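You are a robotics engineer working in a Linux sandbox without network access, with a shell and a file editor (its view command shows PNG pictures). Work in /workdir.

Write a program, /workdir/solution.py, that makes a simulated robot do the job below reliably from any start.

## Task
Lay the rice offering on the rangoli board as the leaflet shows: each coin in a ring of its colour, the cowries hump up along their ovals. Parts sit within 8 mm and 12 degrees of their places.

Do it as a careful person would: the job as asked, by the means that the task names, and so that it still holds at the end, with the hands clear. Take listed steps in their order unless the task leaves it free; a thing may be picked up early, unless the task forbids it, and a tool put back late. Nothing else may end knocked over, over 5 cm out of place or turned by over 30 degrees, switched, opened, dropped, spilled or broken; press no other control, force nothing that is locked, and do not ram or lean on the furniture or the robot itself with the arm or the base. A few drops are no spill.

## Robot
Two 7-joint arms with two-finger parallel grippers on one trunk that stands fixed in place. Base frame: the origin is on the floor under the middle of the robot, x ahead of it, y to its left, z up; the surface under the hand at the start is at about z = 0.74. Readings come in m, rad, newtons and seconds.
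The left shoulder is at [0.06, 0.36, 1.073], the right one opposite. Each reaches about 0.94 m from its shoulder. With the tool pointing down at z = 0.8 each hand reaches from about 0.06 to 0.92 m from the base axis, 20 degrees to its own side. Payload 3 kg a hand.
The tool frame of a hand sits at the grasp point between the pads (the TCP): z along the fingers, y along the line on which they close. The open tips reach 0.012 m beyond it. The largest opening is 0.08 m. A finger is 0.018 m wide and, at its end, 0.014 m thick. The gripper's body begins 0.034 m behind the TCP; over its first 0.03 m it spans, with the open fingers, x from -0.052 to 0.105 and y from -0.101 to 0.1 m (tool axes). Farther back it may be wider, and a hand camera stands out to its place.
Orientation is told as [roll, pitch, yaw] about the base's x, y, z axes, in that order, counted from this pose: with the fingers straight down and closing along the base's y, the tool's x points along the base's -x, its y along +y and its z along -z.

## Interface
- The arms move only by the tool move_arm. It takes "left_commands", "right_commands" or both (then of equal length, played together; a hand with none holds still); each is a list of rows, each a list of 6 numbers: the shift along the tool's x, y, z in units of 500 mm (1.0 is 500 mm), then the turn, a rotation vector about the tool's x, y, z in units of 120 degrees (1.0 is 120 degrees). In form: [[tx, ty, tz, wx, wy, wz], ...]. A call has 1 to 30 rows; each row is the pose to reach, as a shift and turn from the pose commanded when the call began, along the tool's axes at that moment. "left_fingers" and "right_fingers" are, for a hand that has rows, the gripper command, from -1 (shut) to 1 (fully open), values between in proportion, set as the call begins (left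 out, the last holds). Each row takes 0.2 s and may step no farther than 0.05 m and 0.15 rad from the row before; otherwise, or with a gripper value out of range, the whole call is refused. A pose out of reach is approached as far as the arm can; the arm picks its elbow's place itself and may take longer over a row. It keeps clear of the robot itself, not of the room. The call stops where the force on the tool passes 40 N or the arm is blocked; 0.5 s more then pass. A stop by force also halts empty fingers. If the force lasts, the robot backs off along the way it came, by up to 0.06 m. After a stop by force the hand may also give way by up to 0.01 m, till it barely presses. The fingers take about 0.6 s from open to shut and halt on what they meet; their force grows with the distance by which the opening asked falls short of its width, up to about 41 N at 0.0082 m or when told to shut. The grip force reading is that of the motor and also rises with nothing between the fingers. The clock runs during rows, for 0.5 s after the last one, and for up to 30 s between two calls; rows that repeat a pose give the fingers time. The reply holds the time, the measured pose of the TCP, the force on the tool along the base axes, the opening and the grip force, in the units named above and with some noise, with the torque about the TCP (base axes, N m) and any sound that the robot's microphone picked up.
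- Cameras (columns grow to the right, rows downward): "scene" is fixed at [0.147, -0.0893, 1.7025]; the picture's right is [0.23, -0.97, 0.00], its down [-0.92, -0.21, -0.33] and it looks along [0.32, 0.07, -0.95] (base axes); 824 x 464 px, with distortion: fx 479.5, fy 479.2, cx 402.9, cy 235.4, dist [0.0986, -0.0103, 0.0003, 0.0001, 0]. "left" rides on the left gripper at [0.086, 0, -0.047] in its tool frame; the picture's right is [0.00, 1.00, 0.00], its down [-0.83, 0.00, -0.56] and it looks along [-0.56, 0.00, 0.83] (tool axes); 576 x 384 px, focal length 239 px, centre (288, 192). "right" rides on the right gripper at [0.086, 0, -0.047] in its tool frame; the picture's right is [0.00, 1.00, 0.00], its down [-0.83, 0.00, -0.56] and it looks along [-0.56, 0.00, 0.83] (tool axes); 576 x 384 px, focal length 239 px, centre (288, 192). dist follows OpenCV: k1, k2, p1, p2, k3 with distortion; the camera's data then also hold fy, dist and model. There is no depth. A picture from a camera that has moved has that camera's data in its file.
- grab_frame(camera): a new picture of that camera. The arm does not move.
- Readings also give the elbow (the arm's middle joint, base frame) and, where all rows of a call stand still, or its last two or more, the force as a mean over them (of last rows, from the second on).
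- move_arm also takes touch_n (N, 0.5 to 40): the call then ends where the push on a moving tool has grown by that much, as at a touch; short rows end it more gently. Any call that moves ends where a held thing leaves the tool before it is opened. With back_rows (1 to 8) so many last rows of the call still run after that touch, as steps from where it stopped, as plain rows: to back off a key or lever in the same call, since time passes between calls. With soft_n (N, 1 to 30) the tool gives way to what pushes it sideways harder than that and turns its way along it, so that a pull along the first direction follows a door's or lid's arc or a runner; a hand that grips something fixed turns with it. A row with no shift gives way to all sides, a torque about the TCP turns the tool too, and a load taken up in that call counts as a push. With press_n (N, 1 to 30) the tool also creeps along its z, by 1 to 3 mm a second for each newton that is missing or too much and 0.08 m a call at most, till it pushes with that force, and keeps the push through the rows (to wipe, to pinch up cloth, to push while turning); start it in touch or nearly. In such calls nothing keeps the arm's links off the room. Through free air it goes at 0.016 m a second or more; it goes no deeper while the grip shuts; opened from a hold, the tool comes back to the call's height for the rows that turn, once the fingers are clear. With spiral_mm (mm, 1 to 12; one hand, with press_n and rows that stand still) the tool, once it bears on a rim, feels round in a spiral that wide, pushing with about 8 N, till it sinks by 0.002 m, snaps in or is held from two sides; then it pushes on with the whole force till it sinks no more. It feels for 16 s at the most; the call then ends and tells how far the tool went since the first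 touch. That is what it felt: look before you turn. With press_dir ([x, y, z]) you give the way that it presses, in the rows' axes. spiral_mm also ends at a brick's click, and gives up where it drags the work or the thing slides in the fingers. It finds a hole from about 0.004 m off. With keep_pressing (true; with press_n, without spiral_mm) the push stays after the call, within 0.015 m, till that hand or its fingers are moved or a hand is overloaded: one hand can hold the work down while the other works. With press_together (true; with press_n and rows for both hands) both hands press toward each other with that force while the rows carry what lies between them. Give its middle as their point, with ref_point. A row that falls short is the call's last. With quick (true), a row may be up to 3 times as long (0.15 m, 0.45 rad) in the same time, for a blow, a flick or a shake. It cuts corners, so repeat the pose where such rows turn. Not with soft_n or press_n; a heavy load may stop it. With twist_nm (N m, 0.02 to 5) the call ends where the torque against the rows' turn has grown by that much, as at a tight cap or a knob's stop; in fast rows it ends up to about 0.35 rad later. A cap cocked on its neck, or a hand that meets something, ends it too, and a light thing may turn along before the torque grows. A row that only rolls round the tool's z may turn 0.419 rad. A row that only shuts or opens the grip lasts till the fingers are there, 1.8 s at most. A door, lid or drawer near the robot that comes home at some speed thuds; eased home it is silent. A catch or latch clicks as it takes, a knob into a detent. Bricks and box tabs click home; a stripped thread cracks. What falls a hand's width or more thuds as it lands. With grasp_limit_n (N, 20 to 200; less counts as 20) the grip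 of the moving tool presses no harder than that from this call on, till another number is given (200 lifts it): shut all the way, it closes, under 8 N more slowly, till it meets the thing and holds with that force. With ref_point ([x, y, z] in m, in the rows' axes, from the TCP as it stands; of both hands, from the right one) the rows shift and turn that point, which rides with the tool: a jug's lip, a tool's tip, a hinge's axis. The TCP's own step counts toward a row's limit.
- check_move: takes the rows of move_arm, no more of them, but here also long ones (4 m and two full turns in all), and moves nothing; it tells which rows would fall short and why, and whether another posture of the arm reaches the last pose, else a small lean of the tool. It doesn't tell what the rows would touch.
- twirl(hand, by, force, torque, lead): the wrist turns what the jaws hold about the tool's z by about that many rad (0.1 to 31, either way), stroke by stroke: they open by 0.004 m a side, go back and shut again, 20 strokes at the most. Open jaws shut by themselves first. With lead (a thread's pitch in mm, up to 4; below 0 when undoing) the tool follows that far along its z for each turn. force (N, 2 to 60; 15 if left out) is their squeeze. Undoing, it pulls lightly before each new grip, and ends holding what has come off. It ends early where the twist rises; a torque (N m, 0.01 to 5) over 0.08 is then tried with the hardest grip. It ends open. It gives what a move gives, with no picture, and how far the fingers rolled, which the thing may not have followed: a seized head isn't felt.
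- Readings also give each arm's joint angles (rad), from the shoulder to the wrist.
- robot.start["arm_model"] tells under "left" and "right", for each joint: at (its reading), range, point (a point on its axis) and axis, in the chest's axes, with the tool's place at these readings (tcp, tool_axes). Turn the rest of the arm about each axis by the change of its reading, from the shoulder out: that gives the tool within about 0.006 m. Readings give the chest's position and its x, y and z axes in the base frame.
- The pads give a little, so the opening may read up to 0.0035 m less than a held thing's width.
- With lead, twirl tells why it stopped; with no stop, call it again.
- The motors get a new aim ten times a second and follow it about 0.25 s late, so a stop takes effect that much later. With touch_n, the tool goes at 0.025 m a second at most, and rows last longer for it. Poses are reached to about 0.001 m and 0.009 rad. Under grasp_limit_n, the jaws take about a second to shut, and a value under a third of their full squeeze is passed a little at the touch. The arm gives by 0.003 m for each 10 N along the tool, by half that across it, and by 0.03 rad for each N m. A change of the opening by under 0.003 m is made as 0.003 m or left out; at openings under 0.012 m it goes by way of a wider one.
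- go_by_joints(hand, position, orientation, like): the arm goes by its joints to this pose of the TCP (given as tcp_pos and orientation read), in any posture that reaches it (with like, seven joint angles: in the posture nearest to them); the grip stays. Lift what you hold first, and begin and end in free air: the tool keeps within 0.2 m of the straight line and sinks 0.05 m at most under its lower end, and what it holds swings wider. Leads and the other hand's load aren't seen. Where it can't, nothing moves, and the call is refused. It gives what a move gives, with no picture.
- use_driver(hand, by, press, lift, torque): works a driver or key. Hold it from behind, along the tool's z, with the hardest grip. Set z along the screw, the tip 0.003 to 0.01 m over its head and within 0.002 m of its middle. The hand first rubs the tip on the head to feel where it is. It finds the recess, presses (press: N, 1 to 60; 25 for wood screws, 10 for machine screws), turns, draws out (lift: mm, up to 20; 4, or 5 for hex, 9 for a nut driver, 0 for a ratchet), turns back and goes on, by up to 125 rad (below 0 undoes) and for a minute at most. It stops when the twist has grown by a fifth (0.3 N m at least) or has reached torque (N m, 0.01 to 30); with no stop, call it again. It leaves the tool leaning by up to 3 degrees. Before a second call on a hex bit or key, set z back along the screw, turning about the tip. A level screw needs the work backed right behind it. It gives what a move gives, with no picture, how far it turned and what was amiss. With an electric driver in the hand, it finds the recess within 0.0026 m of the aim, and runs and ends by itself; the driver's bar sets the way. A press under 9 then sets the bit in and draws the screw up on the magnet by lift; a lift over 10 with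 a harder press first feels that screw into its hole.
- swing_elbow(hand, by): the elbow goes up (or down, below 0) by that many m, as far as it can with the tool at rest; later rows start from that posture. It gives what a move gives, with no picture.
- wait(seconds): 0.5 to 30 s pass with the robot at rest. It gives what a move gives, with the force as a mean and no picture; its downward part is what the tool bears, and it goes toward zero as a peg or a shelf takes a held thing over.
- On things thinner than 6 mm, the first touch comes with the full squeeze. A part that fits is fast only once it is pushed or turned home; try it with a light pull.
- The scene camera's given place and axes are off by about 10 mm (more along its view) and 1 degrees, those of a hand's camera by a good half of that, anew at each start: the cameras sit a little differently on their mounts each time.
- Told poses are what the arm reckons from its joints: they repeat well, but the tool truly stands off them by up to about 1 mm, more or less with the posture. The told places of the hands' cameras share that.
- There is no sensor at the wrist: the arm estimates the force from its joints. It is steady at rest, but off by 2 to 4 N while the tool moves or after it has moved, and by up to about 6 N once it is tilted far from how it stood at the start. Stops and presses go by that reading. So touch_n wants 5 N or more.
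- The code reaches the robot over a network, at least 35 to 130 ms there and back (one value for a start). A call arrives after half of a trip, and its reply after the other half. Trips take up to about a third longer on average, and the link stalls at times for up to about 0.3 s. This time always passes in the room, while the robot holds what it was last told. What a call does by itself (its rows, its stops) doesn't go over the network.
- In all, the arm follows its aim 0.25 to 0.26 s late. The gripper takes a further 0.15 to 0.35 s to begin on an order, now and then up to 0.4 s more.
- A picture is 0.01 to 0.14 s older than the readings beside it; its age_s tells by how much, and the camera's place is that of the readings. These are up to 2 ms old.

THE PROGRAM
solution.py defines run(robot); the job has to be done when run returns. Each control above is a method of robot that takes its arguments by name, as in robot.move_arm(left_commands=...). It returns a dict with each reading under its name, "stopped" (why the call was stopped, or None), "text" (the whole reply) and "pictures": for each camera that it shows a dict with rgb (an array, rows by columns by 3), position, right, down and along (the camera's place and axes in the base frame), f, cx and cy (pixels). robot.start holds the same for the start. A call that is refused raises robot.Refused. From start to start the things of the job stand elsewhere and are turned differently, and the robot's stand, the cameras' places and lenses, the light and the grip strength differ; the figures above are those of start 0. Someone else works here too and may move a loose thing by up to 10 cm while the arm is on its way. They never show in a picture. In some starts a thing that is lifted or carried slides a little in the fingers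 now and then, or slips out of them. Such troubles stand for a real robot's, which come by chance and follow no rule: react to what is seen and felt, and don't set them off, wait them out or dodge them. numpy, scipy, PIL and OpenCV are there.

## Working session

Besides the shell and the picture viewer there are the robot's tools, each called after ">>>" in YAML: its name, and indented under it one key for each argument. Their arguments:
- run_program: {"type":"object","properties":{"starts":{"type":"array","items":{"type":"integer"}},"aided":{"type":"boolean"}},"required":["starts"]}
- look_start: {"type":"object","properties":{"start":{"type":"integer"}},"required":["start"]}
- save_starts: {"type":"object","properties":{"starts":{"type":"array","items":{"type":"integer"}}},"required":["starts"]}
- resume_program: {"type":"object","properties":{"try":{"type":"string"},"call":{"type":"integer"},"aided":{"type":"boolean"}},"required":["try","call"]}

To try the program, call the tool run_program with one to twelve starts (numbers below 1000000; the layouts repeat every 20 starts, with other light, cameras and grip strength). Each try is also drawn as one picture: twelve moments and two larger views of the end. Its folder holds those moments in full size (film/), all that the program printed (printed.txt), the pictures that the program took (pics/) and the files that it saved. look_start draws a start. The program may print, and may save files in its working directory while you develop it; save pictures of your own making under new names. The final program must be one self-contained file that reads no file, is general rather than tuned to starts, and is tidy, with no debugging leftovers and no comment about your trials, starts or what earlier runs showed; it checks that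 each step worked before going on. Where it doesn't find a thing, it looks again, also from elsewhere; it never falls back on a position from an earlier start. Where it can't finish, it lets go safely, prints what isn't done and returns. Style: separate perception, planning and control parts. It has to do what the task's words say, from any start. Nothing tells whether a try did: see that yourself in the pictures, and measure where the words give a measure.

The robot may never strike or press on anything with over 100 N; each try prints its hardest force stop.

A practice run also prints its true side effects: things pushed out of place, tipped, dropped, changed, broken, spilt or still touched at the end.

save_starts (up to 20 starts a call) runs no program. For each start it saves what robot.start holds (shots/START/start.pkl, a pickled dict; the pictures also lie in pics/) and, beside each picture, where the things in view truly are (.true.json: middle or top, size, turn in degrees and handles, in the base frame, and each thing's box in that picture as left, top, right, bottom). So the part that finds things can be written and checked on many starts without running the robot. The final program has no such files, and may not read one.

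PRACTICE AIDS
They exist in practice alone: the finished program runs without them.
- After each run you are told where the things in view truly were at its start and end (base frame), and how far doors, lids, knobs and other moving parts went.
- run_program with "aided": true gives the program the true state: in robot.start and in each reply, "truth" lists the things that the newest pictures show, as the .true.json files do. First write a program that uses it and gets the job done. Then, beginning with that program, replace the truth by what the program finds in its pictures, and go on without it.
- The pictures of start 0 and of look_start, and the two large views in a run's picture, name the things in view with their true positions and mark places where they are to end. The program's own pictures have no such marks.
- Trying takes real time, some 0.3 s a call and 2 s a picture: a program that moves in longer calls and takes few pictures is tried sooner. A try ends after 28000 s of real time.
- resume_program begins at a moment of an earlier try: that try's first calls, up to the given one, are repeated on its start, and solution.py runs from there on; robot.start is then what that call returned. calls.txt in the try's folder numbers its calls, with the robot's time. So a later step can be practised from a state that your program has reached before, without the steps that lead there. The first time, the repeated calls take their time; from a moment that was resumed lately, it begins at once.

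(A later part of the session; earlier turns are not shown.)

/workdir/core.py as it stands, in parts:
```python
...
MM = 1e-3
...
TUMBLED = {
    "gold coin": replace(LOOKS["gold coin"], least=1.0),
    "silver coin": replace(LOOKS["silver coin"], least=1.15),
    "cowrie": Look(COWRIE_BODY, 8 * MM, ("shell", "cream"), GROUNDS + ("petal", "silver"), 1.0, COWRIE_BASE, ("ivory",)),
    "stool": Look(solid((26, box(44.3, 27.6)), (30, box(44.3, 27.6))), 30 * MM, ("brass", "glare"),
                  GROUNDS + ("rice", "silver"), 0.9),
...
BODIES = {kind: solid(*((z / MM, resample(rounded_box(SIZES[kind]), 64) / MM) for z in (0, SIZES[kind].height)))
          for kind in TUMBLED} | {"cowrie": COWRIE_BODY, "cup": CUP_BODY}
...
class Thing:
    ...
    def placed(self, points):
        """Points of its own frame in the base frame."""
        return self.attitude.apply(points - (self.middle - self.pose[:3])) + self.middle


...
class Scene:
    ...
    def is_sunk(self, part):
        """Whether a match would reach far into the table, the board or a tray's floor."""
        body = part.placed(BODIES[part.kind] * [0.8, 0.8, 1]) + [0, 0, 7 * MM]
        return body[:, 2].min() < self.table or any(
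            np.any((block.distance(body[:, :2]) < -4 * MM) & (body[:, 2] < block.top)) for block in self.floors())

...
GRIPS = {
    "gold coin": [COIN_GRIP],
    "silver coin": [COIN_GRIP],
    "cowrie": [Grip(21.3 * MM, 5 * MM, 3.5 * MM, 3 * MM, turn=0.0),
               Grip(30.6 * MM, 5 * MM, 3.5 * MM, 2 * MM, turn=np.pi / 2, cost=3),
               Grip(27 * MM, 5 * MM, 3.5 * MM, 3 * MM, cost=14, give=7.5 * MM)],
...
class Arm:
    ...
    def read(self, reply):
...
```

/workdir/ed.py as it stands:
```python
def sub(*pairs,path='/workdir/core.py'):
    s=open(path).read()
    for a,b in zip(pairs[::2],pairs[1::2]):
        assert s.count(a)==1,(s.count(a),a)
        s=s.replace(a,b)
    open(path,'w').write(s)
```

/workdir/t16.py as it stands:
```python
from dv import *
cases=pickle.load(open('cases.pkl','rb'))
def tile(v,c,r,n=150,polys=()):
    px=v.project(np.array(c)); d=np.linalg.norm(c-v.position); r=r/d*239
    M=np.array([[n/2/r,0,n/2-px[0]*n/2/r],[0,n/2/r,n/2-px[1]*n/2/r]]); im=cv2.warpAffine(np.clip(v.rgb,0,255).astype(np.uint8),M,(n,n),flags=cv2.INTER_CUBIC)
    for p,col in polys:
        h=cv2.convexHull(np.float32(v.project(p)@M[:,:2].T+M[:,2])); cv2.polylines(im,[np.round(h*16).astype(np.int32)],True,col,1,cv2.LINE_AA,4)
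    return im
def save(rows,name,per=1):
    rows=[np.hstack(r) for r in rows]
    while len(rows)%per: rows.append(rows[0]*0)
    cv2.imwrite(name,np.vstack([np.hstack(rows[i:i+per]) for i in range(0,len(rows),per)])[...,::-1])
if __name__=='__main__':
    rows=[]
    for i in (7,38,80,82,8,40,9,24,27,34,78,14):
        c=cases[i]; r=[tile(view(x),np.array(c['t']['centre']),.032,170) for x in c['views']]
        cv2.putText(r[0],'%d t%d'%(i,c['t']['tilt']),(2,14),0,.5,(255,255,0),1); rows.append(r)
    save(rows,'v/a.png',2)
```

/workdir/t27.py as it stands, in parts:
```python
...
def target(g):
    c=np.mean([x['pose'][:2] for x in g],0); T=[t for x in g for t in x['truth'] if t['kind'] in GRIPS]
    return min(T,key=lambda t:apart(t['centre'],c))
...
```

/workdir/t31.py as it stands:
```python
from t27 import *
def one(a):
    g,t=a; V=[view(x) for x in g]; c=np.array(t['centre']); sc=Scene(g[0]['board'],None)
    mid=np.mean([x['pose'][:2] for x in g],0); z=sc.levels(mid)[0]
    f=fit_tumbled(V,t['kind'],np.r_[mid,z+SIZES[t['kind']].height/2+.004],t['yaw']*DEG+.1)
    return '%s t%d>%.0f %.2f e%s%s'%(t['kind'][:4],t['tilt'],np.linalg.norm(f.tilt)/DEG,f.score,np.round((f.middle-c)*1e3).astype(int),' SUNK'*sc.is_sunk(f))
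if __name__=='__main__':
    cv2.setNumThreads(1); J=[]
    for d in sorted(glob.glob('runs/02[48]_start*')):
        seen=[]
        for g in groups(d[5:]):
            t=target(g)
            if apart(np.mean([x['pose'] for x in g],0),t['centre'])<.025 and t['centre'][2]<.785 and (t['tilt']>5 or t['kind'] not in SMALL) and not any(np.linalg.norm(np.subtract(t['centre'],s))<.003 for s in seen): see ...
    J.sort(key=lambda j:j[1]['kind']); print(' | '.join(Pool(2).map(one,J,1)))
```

```bash
cd /workdir && sed -n 1290,1723p core.py
```

```text
                return False
            self.send(self.rows(way[first:first + self.ROWS_PER_CALL]), gap, **options)
            if self.stopped:
                return False
        return True

    def move(self, pose, step=40 * MM, gap=None, **options):
        return self.follow(way_between(self.pose, pose, step, 0.13), gap, **options)

    def untwist(self):
        """Come back to the same hand pose with the elbow upright; only for a hand in free air."""
        tcp = self.pose[:3] - FINGERTIP * tool_axes(self.pose)[:, 2]
        self.read(self.robot.go_by_joints(hand=self.side, position=tcp.tolist(), orientation=self.pose[:2:-1].tolist(),
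                                          like=self.UPRIGHT))

    def is_over(self, pose):
        return apart(self.pose, pose) < 2.5 * MM and abs(self.pose[3] - pose[3]) < 3 * DEG

    def reaches(self, *poses):
        legs = zip((self.pose, *poses), poses)
        way = np.vstack([way_between(start, end, 0.3, 1.0) for start, end in legs])
        return "every row is in reach" in self.robot.check_move(**{f"{self.side}_commands": self.rows(way)})["text"]

    def feel_down(self, pose, step=2.5 * MM):
        """Sink slowly to a pose, but no farther than to a touch; True if there was one.
        The force reading is rough, so a touch counts only when it comes again at the same height."""
        for _ in range(8):
            before, rows = self.pose[2], self.rows(way_between(self.pose, pose, step, 0.13))
            self.send(rows[:28] + 2 * [rows[:28][-1]], touch_n=6)   # still rows keep watch while the arm catches up
            if self.dropped or len(rows) <= 28 and not self.stopped:
                return False
            if before - self.pose[2] < 0.7 * MM:
                break
        return True

    def set_gap(self, gap, limit=20, rows=1):
        self.send([[0.0] * 6] * rows, gap, grasp_limit_n=limit)

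    def open_to(self, gap):
        for _ in range(3):
            if self.gap < gap - 3 * MM:
                self.set_gap(gap)

    def grasp(self, grip):
        """Close on a part; True if the fingers then hold something of its width."""
        if grip.soft:
            return any(self.pinch(grip.width, spare) for spare in (1.6 * MM, 1.3 * MM))
        self.set_gap(0)
        return self.holds(grip)

    def holds(self, grip):
        return not self.dropped and abs(self.gap - grip.width) < grip.give

    def pinch(self, width, spare):
        """Hold a soft part without driving the jaws into it. They reach an opening only to about a
        millimetre, so they are set anew until they stand just clear of it, then closed by their least step."""
        aim = ask = width + spare
        for attempt in range(16):
            self.open_to(width + (7 + 4 * (attempt * 0.618 % 1)) * MM)
            self.set_gap(ask, limit=200 if attempt % 3 == 0 else 20, rows=3)
            if -0.35 * MM < self.gap - aim < (0.35 + 0.03 * attempt) * MM:
                self.set_gap(self.gap - 2.7 * MM, rows=4)
                return self.squeeze > 0.3
            ask = np.clip(ask + 0.6 * (aim - self.gap), aim - 0.4 * MM, aim + 0.6 * MM)
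        return False

    def view(self):
        return View(self.robot.grab_frame(camera=self.side)["pictures"][self.side], self.gap, self.mount)


# ========================================================================= the job, step by step

class Unfinished(Exception):
    """The job cannot go on."""


class Offering:
    ATTEMPTS = 16             # for one place
    LOOK_GAP = 70 * MM
    TRAVEL_HEIGHT = 75 * MM   # of the empty hand's fingertips over the board

    def __init__(self, robot):
        self.arms = {side: Arm(robot, side) for side in ("right", "left")}
        self.arm = self.scene = self.held = None
        self.troubles = (Unfinished, robot.Refused)
        self.setbacks = []
        self.upset = set()    # kinds of which a part may have toppled
        self.attempts, self.corrections = Counter(), Counter()

    def do_all(self):
        """Take the leaflet's steps in their order. A step that cannot be done is taken up again at the end."""
        self.get_bearings()
        for _ in range(3):
            postponed = []
            while place := self.next_place(postponed):
                try:
                    self.lay(place)
                except self.troubles as trouble:
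                    print(f"Postponed: {trouble}.")
                    self.let_go()
                    postponed.append(place)
            self.review()
            if not self.missing():
                return

    def missing(self):
        return [place for place in LEAFLET_STEPS if self.scene is None or place not in self.scene.laid]

    def next_place(self, postponed):
        for place in self.missing():
            if place not in postponed:
                return place
            if place.kind in ("stool", "leaf"):   # all later parts rest on these
                break
        return None

    # ---- getting about

    def travel(self, pose, gap=LOOK_GAP, low=False):
        """Take the empty hand up, across and down to a pose, or to as near above it as is safe."""
        arm, level = self.arm, 0.0
        if self.scene:
            level = passing_height(self.scene, hand_body(0, max(gap, arm.gap)), arm.pose, pose)
            if not low:
                level = max(level, self.scene.board[2] + self.TRAVEL_HEIGHT)
        if arm.pose[2] < level - 3 * MM:
            arm.move(at_height(arm.pose, level), 25 * MM)
        return arm.move(at_height(pose, max(pose[2], level)), gap=gap)

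    def park(self):
        aside = hand_pose((0.42, SIGNS[self.arm.side] * 0.45), TABLE_ABOUT + 0.25)
        self.travel(aside)
        if self.arm.twisted and self.arm.is_over(aside):
            self.arm.untwist()

    def use(self, side):
        """Go on with this hand, with the other one out of its way."""
        if self.arm is not self.arms[side]:
            self.arm = next(arm for arm in self.arms.values() if arm.side != side)
            self.park()
            self.arm = self.arms[side]

    def use_nearer(self, xy):
        distance = {side: apart(xy, shoulder) for side, shoulder in SHOULDERS.items()}
        if distance[self.arm.side] > min(distance.values()) + 0.1:
            self.use(min(distance, key=distance.get))

    def look(self):
        return self.arm.view().prepare(self.arm.white, self.scene.board)

    def survey(self, xy, lost):
        self.use_nearer(xy)
        self.travel(survey_pose(self.scene, xy), gap=0.08)
        self.scene.survey(self.look(), lost)

    # ---- finding the board and calibrating the cameras on it

    def get_bearings(self):
        for side in self.arms:
            self.use(side)
            if self.scene and self.calibrate_camera():
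                continue
            if not any(self.find_board() and self.feel_board() and self.calibrate_camera() for _ in range(3)):
                raise Unfinished(f"the board was not found with the {side} camera")

    def find_board(self):
        """Look for the board from high above; True if it shows."""
        heights, yaws = TABLE_ABOUT + BOARD_THICK + np.arange(-24, 25, 8) * MM, np.arange(-135, -45, 3) * DEG
        for xy in ((0.48, -0.05), (0.45, -0.25), (0.45, 0.12), (0.58, -0.05)):
            self.travel(hand_pose(xy, TABLE_ABOUT + 0.31, 0, 15 * DEG), gap=0.08)
            score, board = spot_board(self.arm.view(), np.add(xy, [0.07, 0]), 0.25, heights, yaws)
            if score > 0.3:
                self.scene = self.scene or Scene(board, board[:2] + [LEAFLET_BEHIND, 0])
                self.scene.board = at_height(board, TABLE_ABOUT + BOARD_THICK)
                return True
        return False

    def feel_board(self):
        """Take the board's height from a light touch on its bare middle; True if it was felt."""
        board = self.scene.board
        self.travel(hand_pose(board, board[2] + 30 * MM), gap=20 * MM)
        felt = self.arm.feel_down(hand_pose(board, board[2] - 25 * MM), 1.2 * MM)
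        if felt:
            board[2] = self.arm.pose[2]
        return felt

    def calibrate_camera(self):
        """Fit the working camera's mount and white on the board, and survey the tray on its side;
        False if the board does not show as expected."""
        arm, scene, views = self.arm, self.scene, []
        arm.mount = np.zeros(6)
        for pose in calibration_poses(scene, SIGNS[arm.side]):
            self.travel(pose, gap=0.08)
            views.append(arm.view())
        mount, board, share = calibrate_on_board(views, scene.board)
        if share < 0.5:
            return False
        scene.board = orient_board(views[:-1], board)
        arm.mount, arm.white = mount, paint_colour(views[:-1], scene.board, WHITE_SPOTS)
        scene.find_leaflet(views[0].prepare(arm.white, scene.board))
        scene.survey(views[-1].prepare(arm.white, scene.board))
        return True

    def follow_board(self, view):
        """If a view shows that the board has been moved, find it anew; True if so."""
        scene = self.scene
        board, share = fit_board(view, scene.board)
        if share > 0.3 and apart(board, scene.board) < 4 * MM:
            return False
        rough = spot_board(view, scene.board, 0.11, scene.board[2:3], scene.board[3] + np.arange(-30, 31, 2) * DEG)[1]
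        board, new_share = fit_board(view, rough)
        if new_share < 0.4 or apart(board, scene.board) < 4 * MM:
            return False
        scene.move_board(board)
        return True

    # ---- one step of the leaflet

    def lay(self, place):
        """One attempt at a place: find a part for it, measure it, take it there and look at the result."""
        scene = self.scene
        self.attempts[place] += 1
        if self.attempts[place] > self.ATTEMPTS:
            raise Unfinished(f"the {place.name} could not be laid")
        if self.arm.twisted:
            self.park()
        part = scene.part_for(place) or self.search(place)
        if not self.measure(part, place):
            scene.doubts.append(part)
            self.look_again(part, part.pose)
            return
        if not self.accept(part, place):
            if not self.transfer(part, place):
                self.upset.add(part.kind)
                self.look_again(part, self.arm.pose)
                self.review()
                return
            if not (self.check(part) and self.accept(part, place)):
                return
        if self.attempts[place] > 1:
            self.review()

    def look_again(self, part, pose):
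        self.scene.loose.remove(part)
        self.survey(pose[:2], part.kind)

    def accept(self, part, place):
        """Count a part as laid if it lies well enough in its place."""
        patient = self.corrections[place] < 2 and part.kind != "leaf"
        if not self.lies_well(part, place, AIMED_FIT if patient else ALLOWED_FIT):
            return False
        self.scene.loose.remove(part)
        self.scene.laid[place] = part
        return True

    def lies_well(self, part, place, limits=ALLOWED_FIT):
        return part.flat and np.all(misfit(part.kind, part.pose, self.scene.goal(place)) <= limits)

    def search(self, place):
        """Look over the trays, the board and the table round them until a part for the place shows."""
        for offset in ((0, 0.26), (0, -0.26), (0, 0), (-0.12, 0.14), (-0.12, -0.14), (0.05, 0.36), (0.05, -0.36),
                       (-0.12, 0.36), (-0.12, -0.36)):
            self.survey(self.scene.board[:2] + offset, place.kind)
            part = self.scene.part_for(place)
            if part:
                return part
        raise Unfinished(f"no {place.kind} was found")

    def plan(self, part, place):
        return iter(Planner(self.scene, part, place, self.arm.side, self.setbacks))

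    def measure(self, part, place):
        """Take a close look at a part, from all sides if it may not lie flat; False if it is not there."""
        missed = any(block_of(part).distance(pose[:2]) < 0 for pose in self.setbacks)
        if missed or not part.flat or part.kind in self.upset and part.kind in TOPPLING:
            return self.examine(part) or self.inspect(part, place)
        return self.inspect(part, place) or self.examine(part)

    def inspect(self, part, place):
        """Measure a part from above and again with the fingers over it; False unless it lies flat there."""
        scene, views, fits = self.scene, [], []
        if not part.flat:
            part.pose, part.tilt = at_height(part.pose, scene.nearest_level(part.pose)), None
        transfer = next(self.plan(part, place), None)
        if transfer is None:
            return False
        self.use(transfer.side)
        for close in (False, True):
            if close:
                over = part.pose[:2] + transfer.grip.shift * heading(part.pose[3])
                self.travel(hand_pose(over, block_of(part).top + 23 * MM, *transfer.pick[3:5]), low=True)
            else:
                self.travel(look_down_pose(scene, part, transfer.pick[3]))
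            views.append(self.look())
            fits.append(fit_thing(views[-1], part.kind, part.pose, 16 * MM))
            if not fits[-1].seen:
                return False
            part.pose = fits[-1].pose
        measured, mismatch = triangulate(views, fits)
        z = scene.nearest_level(relevel(views[0], part.kind, fits[0].pose, measured))
        if mismatch > 5 * MM or not -6 * MM < measured - z < 4 * MM:
            return False
        first, second = (fit_thing(view, part.kind, relevel(view, part.kind, fit.pose, z), 3 * MM).pose
                         for view, fit in zip(views, fits))
        second[3] = first[3] + wrap(second[3] - first[3], np.pi)
        part.pose = (first + second) / 2
        return True

    def examine(self, part):
        """Measure a part in whatever attitude from four sides; False if it is not there."""
        self.use_nearer(part.pose)
        poses, views = all_round_poses(self.scene, part, self.arm.side), []
        for pose in min(poses, poses[::-1], key=lambda poses: abs(poses[0][3] - self.arm.pose[3])):
            self.travel(pose, gap=0.08)
            views.append(self.look())
        fit = self.scene.identify(views, part)
        if fit:
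            self.scene.take_over(part, fit)
        return fit is not None

    def check(self, part):
        """Look at a part that has just been set down; False if it does not show there."""
        self.travel(at_height(self.arm.pose, part.pose[2] + 65 * MM))
        view = self.look()
        self.follow_board(view)
        fit = fit_thing(view, part.kind, part.pose, 12 * MM)
        if fit.seen:
            part.pose = fit.pose
        else:
            self.upset.add(part.kind)
        return fit.seen

    def transfer(self, part, place):
        """Pick a part up and set it down at or toward its place; False if it was not held to the end."""
        self.corrections[place] += apart(part.pose, self.scene.goal(place)) < 15 * MM
        for transfer in itertools.islice(self.plan(part, place), 100):
            self.use(transfer.side)
            if self.arm.reaches(transfer.pick, transfer.put):
                return self.pick_up(part, transfer) and self.carry(part, transfer) and self.set_down(part, transfer)
        raise Unfinished(f"the {place.name} is out of reach")

    def pick_up(self, part, transfer):
        arm, pick = self.arm, transfer.pick
        above = at_height(pick, block_of(part).top + 15 * MM)
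        self.travel(above, transfer.opening, low=apart(arm.pose, pick) < 30 * MM)
        if arm.feel_down(at_height(pick, pick[2] - 2 * MM * transfer.touch_down), 2 * MM):
            arm.move(at_height(arm.pose, arm.pose[2] + 0.4 * MM))
        elif transfer.touch_down:
            arm.move(pick)
        if arm.is_over(pick) and arm.pose[2] < max(transfer.highest, pick[2] + 2.5 * MM):
            if arm.grasp(transfer.grip):
                self.held = transfer
                return True
            arm.open_to(transfer.opening)
        self.setbacks.append(pick)
        return False

    def carry(self, part, transfer):
        arm, scene, body = self.arm, self.scene, loaded_body(part, transfer)
        for _ in range(3):
            way = carrying_way(scene, body, arm.pose, transfer.put, part)
            if not (arm.move(way[0], 15 * MM) and arm.follow(way[1:]) and arm.holds(transfer.grip)):
                self.let_go()
                return False
            view, board = self.look(), scene.board
            if not self.follow_board(view):
                break
            transfer.put, transfer.goal = (moved_along(pose, board, scene.board) for pose in (transfer.put, transfer.goal))
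        if part.kind == "leaf":
            self.aim_leaf(view, transfer)
        return True

    def aim_leaf(self, view, transfer):
        """Allow for how the leaf really lies in the fingers, since it is hard to take from the stool again."""
        expected = at_height(transfer.goal, self.arm.pose[2] - min(transfer.hang, 0))
        fit = fit_thing(view, "leaf", expected, 12 * MM)
        if fit.seen:
            transfer.put = moved_along(transfer.put, fit.pose, transfer.goal)
            self.arm.move(at_height(transfer.put, self.arm.pose[2]))

    def set_down(self, part, transfer):
        arm = self.arm
        arm.feel_down(transfer.put, 2 * MM)
        arm.open_to(min(transfer.grip.width + RELEASE, 0.08))
        self.held, part.pose = None, transfer.goal
        if not part.flat:   # how it has settled remains to be seen
            part.tilt = np.zeros(3) if part.kind in TOPPLING else None
        return True

    def let_go(self):
        """Put down gently whatever the hand still holds, and open it."""
        arm, transfer = self.arm, self.held
        if transfer and arm.holds(transfer.grip):
            z = max(self.scene.levels(arm.pose[:2])) + max(transfer.hang, 0)
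            arm.feel_down(at_height(arm.pose, z), 2 * MM)
            arm.open_to(transfer.grip.width + RELEASE)
        self.held = None

    # ---- the end

    def review(self):
        """Look over the board, and count as loose again what no longer shows in its place."""
        scene = self.scene
        if not scene.laid:
            return
        self.travel(survey_pose(scene, scene.board[:2]), gap=0.08)
        view = self.look()
        if self.follow_board(view):
            view = self.look()
        for place, part in list(scene.laid.items()):
            if scene.is_covered(part):
                continue
            fit = fit_thing(view, place.kind, scene.goal(place), 12 * MM)
            if not (fit.seen and self.lies_well(fit, place)):
                self.upset.add(part.kind)
                if not (self.measure(part, place) and self.lies_well(part, place)):
                    scene.loose.append(scene.laid.pop(place))

    def finish(self):
        if self.arm:
            self.let_go()
            self.park()


def run(robot):
    job = Offering(robot)
    try:
        job.do_all()
    except job.troubles as trouble:
        print(f"Stopped: {trouble}.")
    finally:
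        job.finish()
    missing = [place.name for place in job.missing()]
    print("Not done: " + ", ".join(missing) + "." if missing else "The offering is laid.")
```

```bash
cd /workdir && cat t27.py && cat dv.py && cat dev_tail.py && cat drop_tail.py drop2_tail.py && cat ev.py
```

```text
from t16 import *; import sys,core
from multiprocessing import Pool
def groups(run):
    m=load('runs/'+run); G=[]; cur=[]
    for x in m:
        if x['tag']=='examine':
            cur.append(x)
            if len(cur)==4: G.append(cur); cur=[]
    return G
def target(g):
    c=np.mean([x['pose'][:2] for x in g],0); T=[t for x in g for t in x['truth'] if t['kind'] in GRIPS]
    return min(T,key=lambda t:apart(t['centre'],c))
def one(g):
    t=target(g); V=[view(x) for x in g]; c=np.array(t['centre']); f=fit_tumbled(V,t['kind'],c+[.003,-.003,.002],0)
    o=max((fit_tumbled(V,k,f.middle,0).score,k) for k in ('gold coin','silver coin','cup','blossom') if k!=t['kind'])
    return '%s %.2f e%s t%.0f (%s %.2f)'%(t['kind'][:4],f.score,np.round((f.middle-c)*1e3,1),np.linalg.norm(f.tilt)/DEG,o[1][:4],o[0])
if __name__=='__main__':
    cv2.setNumThreads(1); G=[]
    for r in (90,91,92,93):
        seen=[]
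        for g in groups('024_start%d'%r):
            t=target(g)
            if t['kind'] in COINS and abs(t['centre'][2]-.761)<.002 and sum(apart(t['centre'],s)<.001 for s in seen)<1: seen.append(t['centre']); G.append(g)
    print('\n'.join(Pool(2).map(one,G)))
"""dev helpers for runs made with dev_tail.py"""
from core import *; import pickle,glob,json,ds
def load(d):
    m=pickle.load(open(d+'/meta.pkl','rb'))
    fs=sorted((f[:-4] for f in glob.glob(d+'/pics/*.png') if '/000_' not in f),key=lambda f:int(f.split('/')[-1].split('_')[0]))
    for x,f in zip(m,fs): x['file']=f
    return m
def view(x,m=None):
    if x['white'] is None or x['tag']=='calibrate_camera': y=[y for y in m if y['hand']==x['hand'] and y['white'] is not None][0]; x={**x,'white':y['white'],'mount':y['mount'],'board':y['board']}
    return View(ds.pic(x['file']),x['gap'],x['mount']).prepare(x['white'],x['board'])
def at(m,call): return [x for x in m if x['call']==call][0]
def show(v,things=(),scale=2,colour=(255,0,0)):
    im=cv2.resize(np.clip(v.rgb,0,255).astype(np.uint8),None,fx=scale,fy=scale,interpolation=cv2.INTER_CUBIC)
    for kind,pose in things:
        h=cv2.convexHull(np.float32((v.project(posed(LOOKS[kind].shape,pose))+.5)*scale-.5)); cv2.polylines(im,[np.round(h*16).astype(np.int32)],True,colour,1,cv2.LINE_AA,4)
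    return im
def crop(v,p,size=.05,n=200,z=None):
    g=grid(p,size,2*size/n,p[2] if z is None else z); return np.clip(v.sample(v.rgb,g),0,255).astype(np.uint8)[:n,:n]


# ================= DEV ONLY
import sys as _sys, pickle as _pk, time as _tm, traceback as _tb
_log = None; _meta = []; _T = {}; _S = dict(clock=0)
_KIND = {'gold': 'gold coin', 'silver': 'silver coin', 'cowrie': 'cowrie', 'stool': 'stool', 'betel': 'leaf', 'cup': 'cup', 'blossom': 'blossom', 'board': 'board', 'shell tray': 'shell tray', 'flower tray': 'flower tray', 'leaflet': 'leaflet'}
def _L(*a): print('%4d' % _S['clock'], *a, file=_log); _log.flush()
def _p(p): return '(%.1f %.1f %.1f %.0f%s)' % (*(np.array(p[:3]) * 1e3), p[3] / DEG, ' lean%.0f' % (p[4] / DEG) if len(p) > 4 and abs(p[4]) > .03 else '')
def _truth(kind, p):
    T = [t for t in _S.get('truth') or [] if t['kind'] == kind]
    if not T: return ''
    t = min(T, key=lambda t: apart(t['centre'], p)); e = (np.array(p[:2]) - t['centre'][:2]) * 1e3
    y = ' dyaw %.0f' % (wrap(p[3] - t['yaw'] * DEG, SYMMETRY.get(kind, np.pi)) / DEG) if kind in SYMMETRY or kind in TRAYS + ('board',) else ''
    return '| err %.1f %.1f z%.0f%s%s' % (*e, t['foot_top_z'][0] * 1e3, y, ' TILT %d' % t['tilt'] if t['tilt'] > 8 else '')
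class _Robot:
    def __init__(s, r): s.r = r; s.start = r.start; s.Refused = r.Refused; s.n = 0
    def move_arm(s, **k):
        r = s.r.move_arm(**k); s.n += 1; _S['clock'] = r['clock']; h = 'left' if 'left_commands' in k else 'right'
        if r['stopped']: _L('     stop', r['stopped'][-400:][:130].split('hand)')[-1][:42], 'z%.1f' % (r[h + '_tcp_pos'][2] * 1e3 - 12), 'F', r[h + '_contact_force'])
        for l in r['text'].split('\n'):
            if 'out of reach' in l or 'clear of' in l: _L('     note', l[:220])
        return r
    def go_by_joints(s, **k):
        _L('     twisted', np.round(np.array(_S['job'].arm.joints) / DEG))
        r = s.r.go_by_joints(**k); s.n += 1; _S['clock'] = r['clock']; _L('     swing', r['stopped'], r[k['hand'] + '_tcp_pos'], np.round(np.array(r[k['hand'] + '_joint angles']) / DEG)); return r
    def check_move(s, **k):
        r = s.r.check_move(**k); s.n += 1
        if 'every row is in reach' not in r['text']: _L('     unreach', r['text'][:200].replace('\n', '|'))
        return r
    def grab_frame(s, camera):
        r = s.r.grab_frame(camera=camera); s.n += 1; t = r.get('truth'); t = t['things'] if isinstance(t, dict) else t
        for x in t or []: x['kind'] = ([v for k, v in _KIND.items() if k in x['name']] + ['other'])[0]
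        _S['truth'] = t; j = _S['job']; a = j.arms[camera]
        _meta.append(dict(call=s.n, hand=camera, truth=t, joints=a.joints, gap=a.gap, pose=a.pose.copy(), mount=a.mount.copy(), white=a.white, tag=[f.name for f in _tb.extract_stack() if f.name not in ('look', 'view', 'grab_frame', 'w')][-1], board=None if j.scene is None else j.scene.board.copy(), fits=[]))
        return r
def _wrap(owner, name, after=None, before=None):
    f = getattr(owner, name) if not isinstance(owner, dict) else owner[name]
    def w(*a, **k):
        if before: before(*a, **k)
        r = f(*a, **k)
        if after: after(r, *a, **k)
        return r
    if isinstance(owner, dict): owner[name] = w
    else: setattr(owner, name, w)
def _fit(r, view, kind, guess, half):
    if half > 8 * MM:
        _meta[-1]['fits'].append((kind, guess.copy(), half, r.pose.copy(), r.score))
        _L('   fit %s #%d %s %s %.2f%s' % (_meta[-1]['tag'], _meta[-1]['call'], kind, _p(r.pose), r.score, '' if r.seen else ' UNSEEN'), _truth(kind, r.pose))
_wrap(globals(), 'fit_thing', _fit)
_wrap(globals(), 'triangulate', lambda r, *a: _L('   tri z %.1f mismatch %.1f' % (r[0] * 1e3, r[1] * 1e3)))
_wrap(globals(), 'fit_board', lambda r, v, b, *a: _meta[-1]['tag'] in ('carry', 'check', 'review') and _L('   board share %.2f shift %.1f' % (r[1], apart(r[0], b) * 1e3)))
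_wrap(Scene, 'survey', lambda r, s, v, *a: _L(' SURVEY #%d' % _meta[-1]['call'], *['%s%s%.2f%s;' % (p.kind[:6] + '*' * (not p.flat), _p(p.pose), p.score, _truth(p.kind, p.pose)) for p in s.trays + s.loose]))
_wrap(Offering, '__init__', lambda r, j, rb: _S.update(job=j))
_wrap(Offering, 'lay', before=lambda j, p: _L('==', p.name, _p(j.scene.goal(p))))
_wrap(Offering, 'calibrate_camera', lambda r, j: _L('CAL', r, 'leaflet', np.round(j.scene.leaflet * 1e3), j.arm.side, _p(j.scene.board), _truth('board', j.scene.board), np.round(j.arm.mount[:3] * 1e3)))
_wrap(Offering, 'inspect', lambda r, j, p, t: _L('  inspect', r, _p(p.pose), _truth(p.kind, p.pose)))
_wrap(Scene, 'identify', lambda r, s, v, p: _L('  examine #%d' % _meta[-1]['call'], p.kind, 'NONE' if r is None else '%s tilt %.0f @%.0f %.2f %s' % (_p(r.pose), np.linalg.norm(r.tilt) / DEG, np.arctan2(r.tilt[1], r.tilt[0]) / DEG, r.score, _truth(r.kind, r.pose))))
_wrap(Offering, 'pick_up', lambda r, j, p, t: _L('  pick', r or 'FAILED', _p(j.arm.pose), 'gap %.1f %.1fN' % (j.arm.gap * 1e3, j.arm.squeeze)),
      lambda j, p, t: _L('  plan', t.side, _p(t.pick), _p(t.put), 'open %.0f cost %.1f' % (t.opening * 1e3, t.cost), 'touchdown' * bool(t.touch_down)))
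_wrap(Offering, 'carry', lambda r, j, p, t: _L('  carry', r or 'LOST', _p(j.arm.pose), 'gap %.1f %.1fN' % (j.arm.gap * 1e3, j.arm.squeeze)))
_wrap(Offering, 'set_down', lambda r, j, p, t: _L('  put', _p(j.arm.pose), 'gap %.1f' % (j.arm.gap * 1e3)))
_wrap(Offering, 'accept', lambda r, j, p, pl: (r or apart(p.pose, j.scene.goal(pl)) < .02) and _L('  accept' if r else '  REJECT', np.round(misfit(p.kind, p.pose, j.scene.goal(pl)) / [MM, DEG], 1)))
_wrap(Arm, 'set_gap', lambda r, a, gap, limit=20, rows=1: rows > 1 and _L('     ask %.1f (%d) -> %.1f %.1fN' % (gap * 1e3, limit, a.gap * 1e3, a.squeeze)))
_wrap(Arm, 'follow', lambda r, a, way, *x, **k: r and np.linalg.norm(a.pose[:3] - way[-1][:3]) > .004 and _L('     short', _p(way[-1]), _p(a.pose)))
_run = run
def run(robot):
    global _log
    _log = open('log.txt', 'w'); t0 = _tm.process_time(); rb = _Robot(robot)
    try: _run(rb)
    except Exception: _L(_tb.format_exc()); print('CRASH', _tb.format_exc()[-300:])
    _L('END calls', rb.n, 'cpu %.0f' % (_tm.process_time() - t0), 'missing', [p.name for p in _S['job'].missing()])
    _pk.dump(_meta, open('meta.pkl', 'wb'))


# ================= DEV ONLY: the fingers open on the way, to practise recovery
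_DROP = dict(p=0.5, kinds=None, rng=None, done=Counter())
_follow = Arm.follow
def _dropping(a, way, gap=None, **k):
    j = _S['job']
    if _DROP['rng'] is None: _DROP['rng'] = np.random.default_rng(int(abs(a.robot.start['left_tcp_pos'][0]) * 1e4) + int(np.asarray(a.robot.start['pictures']['scene']['rgb'], int).sum() % 1000))
    rng = _DROP['rng']; place = _S.get('place')
    if _sys._getframe(1).f_code.co_name == 'carry' and len(way) > 5 and not _DROP['done'][place]:
        _DROP['done'][place] += 1
        if (_DROP['kinds'] is None or place.kind in _DROP['kinds']) and rng.random() < _DROP['p'] * (.6 if place.kind in COINS else 1.6 if place.kind in ('cup', 'blossom') else 1):
            n = rng.integers(0, len(way) - 3)
            if rng.random() < .5: n = int(np.clip(np.argmin(np.abs(j.scene.floors()[0].distance(way[:, :2]) - rng.uniform(-.005, .06))) - 1, 0, len(way) - 4))
            if n and not _follow(a, way[:n]): return False
            a.send(a.rows(way[n:n + 4]), min(a.gap + .012, .08)); _L('  DROP', place.kind, _p(way[n + 1]), _p(a.pose))
            return False
    return _follow(a, way, gap, **k)
Arm.follow = _dropping
_wrap(Offering, 'lay', before=lambda j, p: _S.update(place=p))
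_DROP.update(p=.45, kinds=('cup', 'blossom', 'leaf', 'stool', 'cowrie', 'gold coin', 'silver coin'))
Offering.ATTEMPTS = 9
"""summary of dev runs: last true pose of each part against its place, and unusual events"""
import sys,glob,pickle,re,numpy as np
from core import *
for d in sorted(sum([glob.glob('/workdir/runs/%s_*'%a) for a in sys.argv[1:]],[])):
    L=open(d+'/log.txt').read().split('\n'); o=''
    try:
        m=pickle.load(open(d+'/meta.pkl','rb')); T=m[-1]['truth']
        if T:
            B=[t for t in T if t['kind']=='board'][0]; sc=Scene(np.r_[B['centre'][:2],.76,B['yaw']*DEG],None); worst=[]
            for pl in LEAFLET_STEPS:
                g=sc.goal(pl); X=[t for t in T if t['kind']==pl.kind]
                if not X: worst.append((99,0,0,pl.name)); continue
                t=min(X,key=lambda t:apart(t['centre'],g)); e=misfit(pl.kind,np.r_[t['centre'][:2],g[2],t['yaw']*DEG],g)/[MM,DEG]; worst.append((*e,t['tilt'],pl.name))
            o='max %.1fmm (%s) %.1fdeg tilt %.0f'%(max(worst)[0],max(worst)[3],max(w[1] for w in worst),max(w[2] for w in worst))
    except Exception as e: o='no meta '+repr(e)
    ev=[l.split()[0]+':'+k for l in L for k in('FAILED','LOST','UNSEEN','REJECT','inspect False','TILT','unreach','short','Traceback','passed its limit','touchdown','swing','note') if k in l and not(k=='TILT' and 'SURVEY' in l)]
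    print(d.split('/')[-1],o,'|',L[-2][:90] if len(L)>1 else '','|',' '.join(ev[:24]))
```

```bash
cd /workdir && python - <<'E'
s=open('t31.py').read()
s=s.replace("            t=target(g)\n","            if not any(t['kind'] in GRIPS for x in g for t in x['truth'] or []): continue\n            t=target(g)\n")
open('t31.py','w').write(s)
s=open('t27.py').read()
s=s.replace("for t in x['truth'] if","for t in x['truth'] or [] if")
open('t27.py','w').write(s)
E
time python t31.py
```

```text
blos t36>45 1.39 e[-1  1  0] | blos t180>177 2.09 e[-1  0  0] | blos t180>170 1.72 e[-1  0 -2] | blos t180>178 2.11 e[-1 -1  0] | blos t180>177 2.12 e[-1  0  0] | blos t180>178 2.10 e[-1 -1 -1] | blos t180>176 1.78 e[-1 -1 -1] | blos t180>178 2.03 e[0 0 0] | blos t180>180 2.02 e[ 0  1 -1] | blos t180>179 2.04 e[ 1  1 -1] | blos t180>178 2.03 e[0 0 0] | blos t180>178 1.97 e[0 0 0] | blos t180>176 2.07 e[ 1  0 -1] | blos t180>177 2.03 e[0 0 0] | blos t141>149 1.88 e[1 0 0] | blos t179>156 1.67 e[1 0 1] | blos t179>157 1.66 e[0 0 2] | blos t179>153 1.68 e[0 0 1] | blos t179>156 1.68 e[0 0 1] | blos t179>160 1.69 e[0 0 1] | blos t179>158 1.64 e[1 1 1] | blos t180>179 2.10 e[-1  0  0] | blos t180>178 2.09 e[-1  1  0] | blos t141>145 1.42 e[-2  1  0] | cowr t41>31 1.31 e[0 0 3] | cowr t127>130 1.29 e[0 1 0] | cowr t42>42 1.39 e[-1  0  1] | cowr t7>9 1.47 e[-1  1  1] | cowr t122>120 1.30 e[-3  1  1] | cowr t122>121 1.13 e[-1  0  0] | cowr t61>61 1.48 e[-1 -1  0] | cowr t23>22 1.45 e[0 0 0] | cup t79>84 1.15 e[ 0  0 -1] | gold t22>23 1.62 e[ 1 -1  0] | gold t22>23 1.42 e[0 0 0] | leaf t1>1 1.55 e[0 0 1] | leaf t6>2 1.16 e[ 0  5 -4] | leaf t15>15 1.39 e[-1  1  3] | leaf t17>17 1.42 e[-1  1  2] | leaf t19>19 1.36 e[1 0 1] | leaf t17>17 1.39 e[1 0 2] | leaf t47>46 1.40 e[0 0 2] | leaf t49>48 1.40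 e[ 0 -1  3] | leaf t35>34 1.44 e[ 1 -1  2] | silv t28>32 1.73 e[ 1 -1  1] | stoo t16>18 1.24 e[-1  1  1] SUNK | stoo t0>2 1.25 e[0 1 0] | stoo t16>17 1.36 e[-1  0  0] SUNK | stoo t0>1 1.45 e[-1 -1 -1] | stoo t4>4 1.50 e[-1 -1  1] | stoo t0>1 1.25 e[ 0 -1  0] | stoo t6>7 1.46 e[0 1 3] | stoo t12>13 1.52 e[1 1 2]
real	1m57.192s
user	3m41.057s
sys	0m1.579s
```

```bash
cd /workdir && python - <<'E'
from ed import sub
sub("body = part.placed(BODIES[part.kind] * [0.8, 0.8, 1]) + [0, 0, 7 * MM]","body = part.placed(TUMBLED[part.kind].shape * [0.8, 0.8, 1]) + [0, 0, 7 * MM]",path='core.py')
E
grep -n "is_sunk" -A3 core.py | head -12; cp core.py solution.py; cp core.py v/core_029.py; python -c "import solution"
```

```text
795:    def is_sunk(self, part):
796-        """Whether a match would reach far into the table, the board or a tray's floor."""
797-        body = part.placed(TUMBLED[part.kind].shape * [0.8, 0.8, 1]) + [0, 0, 7 * MM]
798-        return body[:, 2].min() < self.table or any(
--
804:        if fit.score < TUMBLED[part.kind].least or self.is_sunk(fit):
805-            return None
806-        others = (fit_tumbled(views, kind, fit.middle, 0) for kind in SMALL if kind != part.kind and part.kind in SMALL)
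807:        outdone = any(other.score > fit.score and apart(other.pose, fit.pose) < 10 * MM and not self.is_sunk(other)
808-                      for other in others)
809-        return None if outdone else fit
810-
```

>>> run_program:
  starts: [205,217,238,251]

```text
start 205: the program ran to its end; ended at 466 s after 261 calls; force stops 0; side effects: none; picture: runs/029_start205/film.png
truly, at the start (base frame, m): painted rangoli board middle [0.58, -0.034, 0.75], turned -88.0 degrees; large gold coin middle [0.487, 0.266, 0.755], turned -90.0 degrees; large gold coin middle [0.591, 0.266, 0.755], turned -90.0 degrees; large silver coin middle [0.643, 0.266, 0.755], turned -90.0 degrees; large silver coin middle [0.539, 0.266, 0.755], turned -90.0 degrees; large money cowrie middle [0.487, 0.195, 0.753], turned -90.0 degrees; large money cowrie middle [0.539, 0.194, 0.753], turned 90.0 degrees; large money cowrie middle [0.591, 0.195, 0.753], turned -90.0 degrees; large money cowrie middle [0.643, 0.194, 0.753], turned 90.0 degrees; double jasmine blossom middle [0.5, -0.299, 0.753], turned -96.0 degrees; double jasmine blossom middle [0.494, -0.347, 0.753], turned -96.0 degrees; oblong brass stool middle [0.646, -0.31, 0.76], turned -96.0 degrees; narrow betel leaf middle [0.574, -0.301, 0.754], turned -96.0 degrees; heaped rice cup middle [0.506, -0.246, 0.759], turned -96.0 degrees; coin and shell tray middle [0.565, 0.23, 0.747], turned -90.0 degrees; leaf and flower tray middle [0.578, -0.302, 0.748], turned -96.0 degrees
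truly, at the end (base frame, m): painted rangoli board middle [0.58, -0.034, 0.75], turned -88.0 degrees; large gold coin middle [0.483, 0.058, 0.761], turned -88.0 degrees; large gold coin middle [0.67, 0.063, 0.761], turned -88.0 degrees; large silver coin middle [0.677, -0.124, 0.761], turned -88.0 degrees; large silver coin middle [0.489, -0.129, 0.761], turned -88.0 degrees; large money cowrie middle [0.481, -0.037, 0.769], turned -88.0 degrees; large money cowrie middle [0.577, 0.066, 0.769], turned 1.0 degrees; large money cowrie middle [0.583, -0.133, 0.769], turned -178.0 degrees; large money cowrie middle [0.68, -0.03, 0.769], turned 91.0 degrees; double jasmine blossom middle [0.581, -0.073, 0.799], turned -134.0 degrees; double jasmine blossom middle [0.58, 0.004, 0.799], turned -88.0 degrees; oblong brass stool middle [0.58, -0.033, 0.775], turned -89.0 degrees; narrow betel leaf middle [0.582, -0.038, 0.787], turned -89.0 degrees; heaped rice cup middle [0.579, -0.033, 0.806], turned -89.0 degrees; leaf and flower tray middle [0.578, -0.302, 0.748], turned -96.0 degrees; coin and shell tray middle [0.565, 0.23, 0.747], turned -90.0 degrees
The offering is laid.

start 217: the program ran to its end; ended at 502 s after 276 calls; force stops 0; side effects: none; picture: runs/029_start217/film.png
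truly, at the start (base frame, m): painted rangoli board middle [0.503, -0.02, 0.75], turned -86.0 degrees; large gold coin middle [0.385, 0.262, 0.755], turned -83.0 degrees; large gold coin middle [0.488, 0.276, 0.755], turned -83.0 degrees; large silver coin middle [0.54, 0.282, 0.755], turned -83.0 degrees; large silver coin middle [0.437, 0.269, 0.755], turned -83.0 degrees; large money cowrie middle [0.394, 0.191, 0.753], turned -83.0 degrees; large money cowrie middle [0.446, 0.197, 0.753], turned 97.0 degrees; large money cowrie middle [0.497, 0.205, 0.753], turned -83.0 degrees; large money cowrie middle [0.549, 0.21, 0.753], turned 97.0 degrees; double jasmine blossom middle [0.384, -0.308, 0.753], turned -88.0 degrees; double jasmine blossom middle [0.385, -0.356, 0.753], turned -88.0 degrees; oblong brass stool middle [0.529, -0.297, 0.76], turned -88.0 degrees; narrow betel leaf middle [0.457, -0.299, 0.754], turned -88.0 degrees; heaped rice cup middle [0.382, -0.254, 0.759], turned -88.0 degrees; leaf and flower tray middle [0.461, -0.299, 0.748], turned -88.0 degrees; coin and shell tray middle [0.467, 0.237, 0.747], turned -83.0 degrees
truly, at the end (base frame, m): painted rangoli board middle [0.503, -0.02, 0.75], turned -86.0 degrees; large gold coin middle [0.402, 0.067, 0.761], turned -86.0 degrees; large silver coin middle [0.601, -0.107, 0.761], turned -42.0 degrees; large silver coin middle [0.415, -0.119, 0.761], turned -87.0 degrees; large money cowrie middle [0.403, -0.025, 0.769], turned -87.0 degrees; large money cowrie middle [0.509, -0.119, 0.769], turned -175.0 degrees; large money cowrie middle [0.498, 0.08, 0.769], turned 3.0 degrees; large money cowrie middle [0.601, -0.014, 0.769], turned 95.0 degrees; double jasmine blossom middle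 [0.505, -0.057, 0.799], turned -42.0 degrees; double jasmine blossom middle [0.5, 0.018, 0.799], turned -87.0 degrees; oblong brass stool middle [0.503, -0.018, 0.775], turned -87.0 degrees; narrow betel leaf middle [0.501, -0.024, 0.787], turned -86.0 degrees; heaped rice cup middle [0.501, -0.019, 0.806], turned -87.0 degrees; leaf and flower tray middle [0.461, -0.299, 0.748], turned -88.0 degrees; coin and shell tray middle [0.467, 0.237, 0.747], turned -83.0 degrees
The offering is laid.

start 238: the program ran to its end; ended at 485 s after 273 calls; force stops 0; side effects: none; picture: runs/029_start238/film.png
truly, at the start (base frame, m): painted rangoli board middle [0.575, -0.011, 0.75], turned -91.0 degrees; large gold coin middle [0.465, 0.262, 0.755], turned -87.0 degrees; large gold coin middle [0.569, 0.268, 0.755], turned -87.0 degrees; large silver coin middle [0.621, 0.271, 0.755], turned -87.0 degrees; large silver coin middle [0.517, 0.265, 0.755], turned -87.0 degrees; large money cowrie middle [0.469, 0.191, 0.753], turned -87.0 degrees; large money cowrie middle [0.521, 0.193, 0.753], turned 93.0 degrees; large money cowrie middle [0.573, 0.197, 0.753], turned -87.0 degrees; large money cowrie middle [0.625, 0.199, 0.753], turned 93.0 degrees; double jasmine blossom middle [0.481, -0.292, 0.753], turned -104.0 degrees; double jasmine blossom middle [0.469, -0.338, 0.753], turned -104.0 degrees; oblong brass stool middle [0.624, -0.322, 0.76], turned -104.0 degrees; narrow betel leaf middle [0.554, -0.304, 0.754], turned -104.0 degrees; heaped rice cup middle [0.495, -0.239, 0.759], turned -104.0 degrees; leaf and flower tray middle [0.558, -0.305, 0.748], turned -104.0 degrees; coin and shell tray middle [0.545, 0.231, 0.747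], turned -87.0 degrees
truly, at the end (base frame, m): painted rangoli board middle [0.575, -0.011, 0.75], turned -91.0 degrees; large gold coin middle [0.483, 0.084, 0.761], turned -91.0 degrees; large gold coin middle [0.669, 0.08, 0.761], turned -91.0 degrees; large silver coin middle [0.666, -0.107, 0.761], turned -46.0 degrees; large silver coin middle [0.48, -0.104, 0.761], turned -91.0 degrees; large money cowrie middle [0.475, -0.008, 0.769], turned -91.0 degrees; large money cowrie middle [0.575, 0.088, 0.769], turned -180.0 degrees; large money cowrie middle [0.571, -0.111, 0.769], turned -1.0 degrees; large money cowrie middle [0.674, -0.014, 0.769], turned 88.0 degrees; double jasmine blossom middle [0.573, -0.05, 0.799], turned -46.0 degrees; double jasmine blossom middle [0.575, 0.025, 0.799], turned -91.0 degrees; oblong brass stool middle [0.575, -0.011, 0.775], turned -91.0 degrees; narrow betel leaf middle [0.575, -0.016, 0.787], turned -91.0 degrees; heaped rice cup middle [0.575, -0.012, 0.806], turned -91.0 degrees; leaf and flower tray middle [0.558, -0.305, 0.748], turned -104.0 degrees; coin and shell tray middle [0.545, 0.231, 0.747], turned -87.0 degrees
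The offering is laid.

start 251: the program ran to its end; ended at 652 s after 320 calls; force stops 0; side effects: none; picture: runs/029_start251/film.png
truly, at the start (base frame, m): painted rangoli board middle [0.5, -0.02, 0.75], turned -85.0 degrees; large gold coin middle [0.393, 0.268, 0.755], turned -92.0 degrees; large gold coin middle [0.497, 0.264, 0.755], turned -92.0 degrees; large silver coin middle [0.549, 0.262, 0.755], turned -92.0 degrees; large silver coin middle [0.445, 0.266, 0.755], turned -92.0 degrees; large money cowrie middle [0.39, 0.196, 0.753], turned -92.0 degrees; large money cowrie middle [0.442, 0.194, 0.753], turned 88.0 degrees; large money cowrie middle [0.494, 0.192, 0.753], turned -92.0 degrees; large money cowrie middle [0.546, 0.19, 0.753], turned 88.0 degrees; double jasmine blossom middle [0.394, -0.32, 0.753], turned -82.0 degrees; double jasmine blossom middle [0.401, -0.368, 0.753], turned -82.0 degrees; oblong brass stool middle [0.537, -0.293, 0.76], turned -82.0 degrees; narrow betel leaf middle [0.466, -0.303, 0.754], turned -82.0 degrees; heaped rice cup middle [0.386, -0.267, 0.759], turned -82.0 degrees; leaf and flower tray middle [0.47, -0.303, 0.748], turned -82.0 degrees; coin and shell tray middle [0.47, 0.229, 0.747], turned -92.0 degrees
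truly, at the end (base frame, m): painted rangoli board middle [0.501, -0.02, 0.75], turned -85.0 degrees; large gold coin middle [0.398, 0.065, 0.761], turned -85.0 degrees; large gold coin middle [0.586, 0.083, 0.761], turned -86.0 degrees; large silver coin middle [0.602, -0.104, 0.761], turned -86.0 degrees; large silver coin middle [0.416, -0.121, 0.761], turned -85.0 degrees; large money cowrie middle [0.402, -0.028, 0.769], turned -85.0 degrees; large money cowrie middle [0.49, 0.08, 0.769], turned 5.0 degrees; large money cowrie middle [0.509, -0.118, 0.769], turned -174.0 degrees; large money cowrie middle [0.6, -0.01, 0.769], turned 96.0 degrees; double jasmine blossom middle [0.504, -0.058, 0.799], turned -118.0 degrees; double jasmine blossom middle [0.498, 0.019, 0.799], turned -87.0 degrees; oblong brass stool middle [0.502, -0.02, 0.775], turned -85.0 degrees; narrow betel leaf middle [0.502, -0.026, 0.787], turned -85.0 degrees; heaped rice cup middle [0.5, -0.02, 0.806], turned -84.0 degrees; leaf and flower tray middle [0.471, -0.303, 0.748], turned -82.0 degrees; coin and shell tray middle [0.47, 0.229, 0.747], turned -92.0 degrees
The offering is laid.
```

View /workdir/runs/029_start217/film.png

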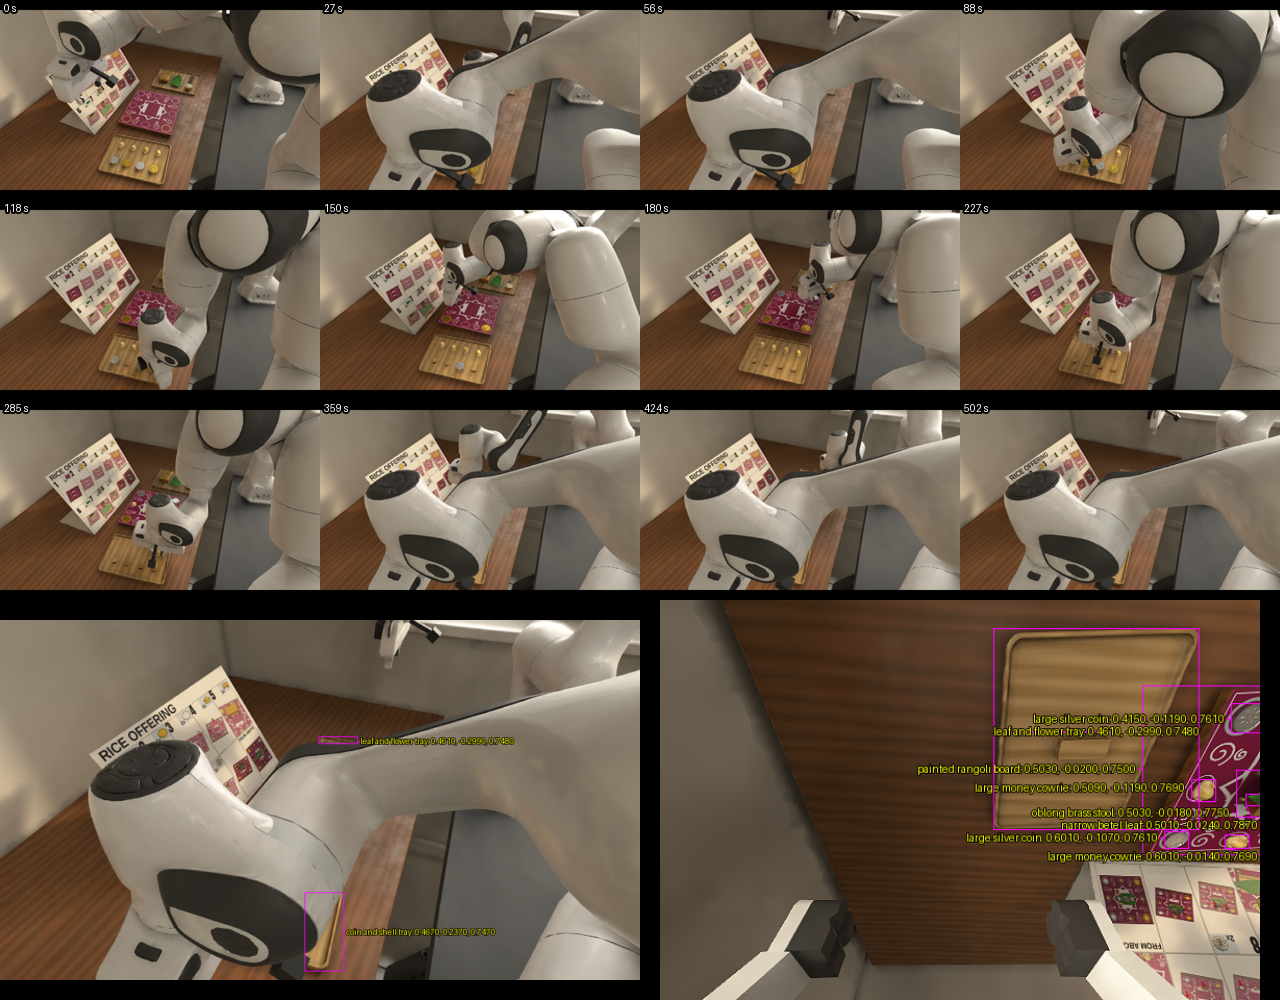

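```bash
cd /workdir && ls runs/029_start217 runs/029_start217/film && ls runs/029_start217/pics | tail -4
```

```text
runs/029_start217:
calls.txt
film
film.png
pics
printed.txt
solution.py

runs/029_start217/film:
00_0s.png
01_27s.png
02_56s.png
03_88s.png
04_118s.png
05_150s.png
06_180s.png
07_227s.png
08_285s.png
09_359s.png
10_424s.png
11_502s.png
312_right.json
312_right.png
314_right.json
314_right.png
```

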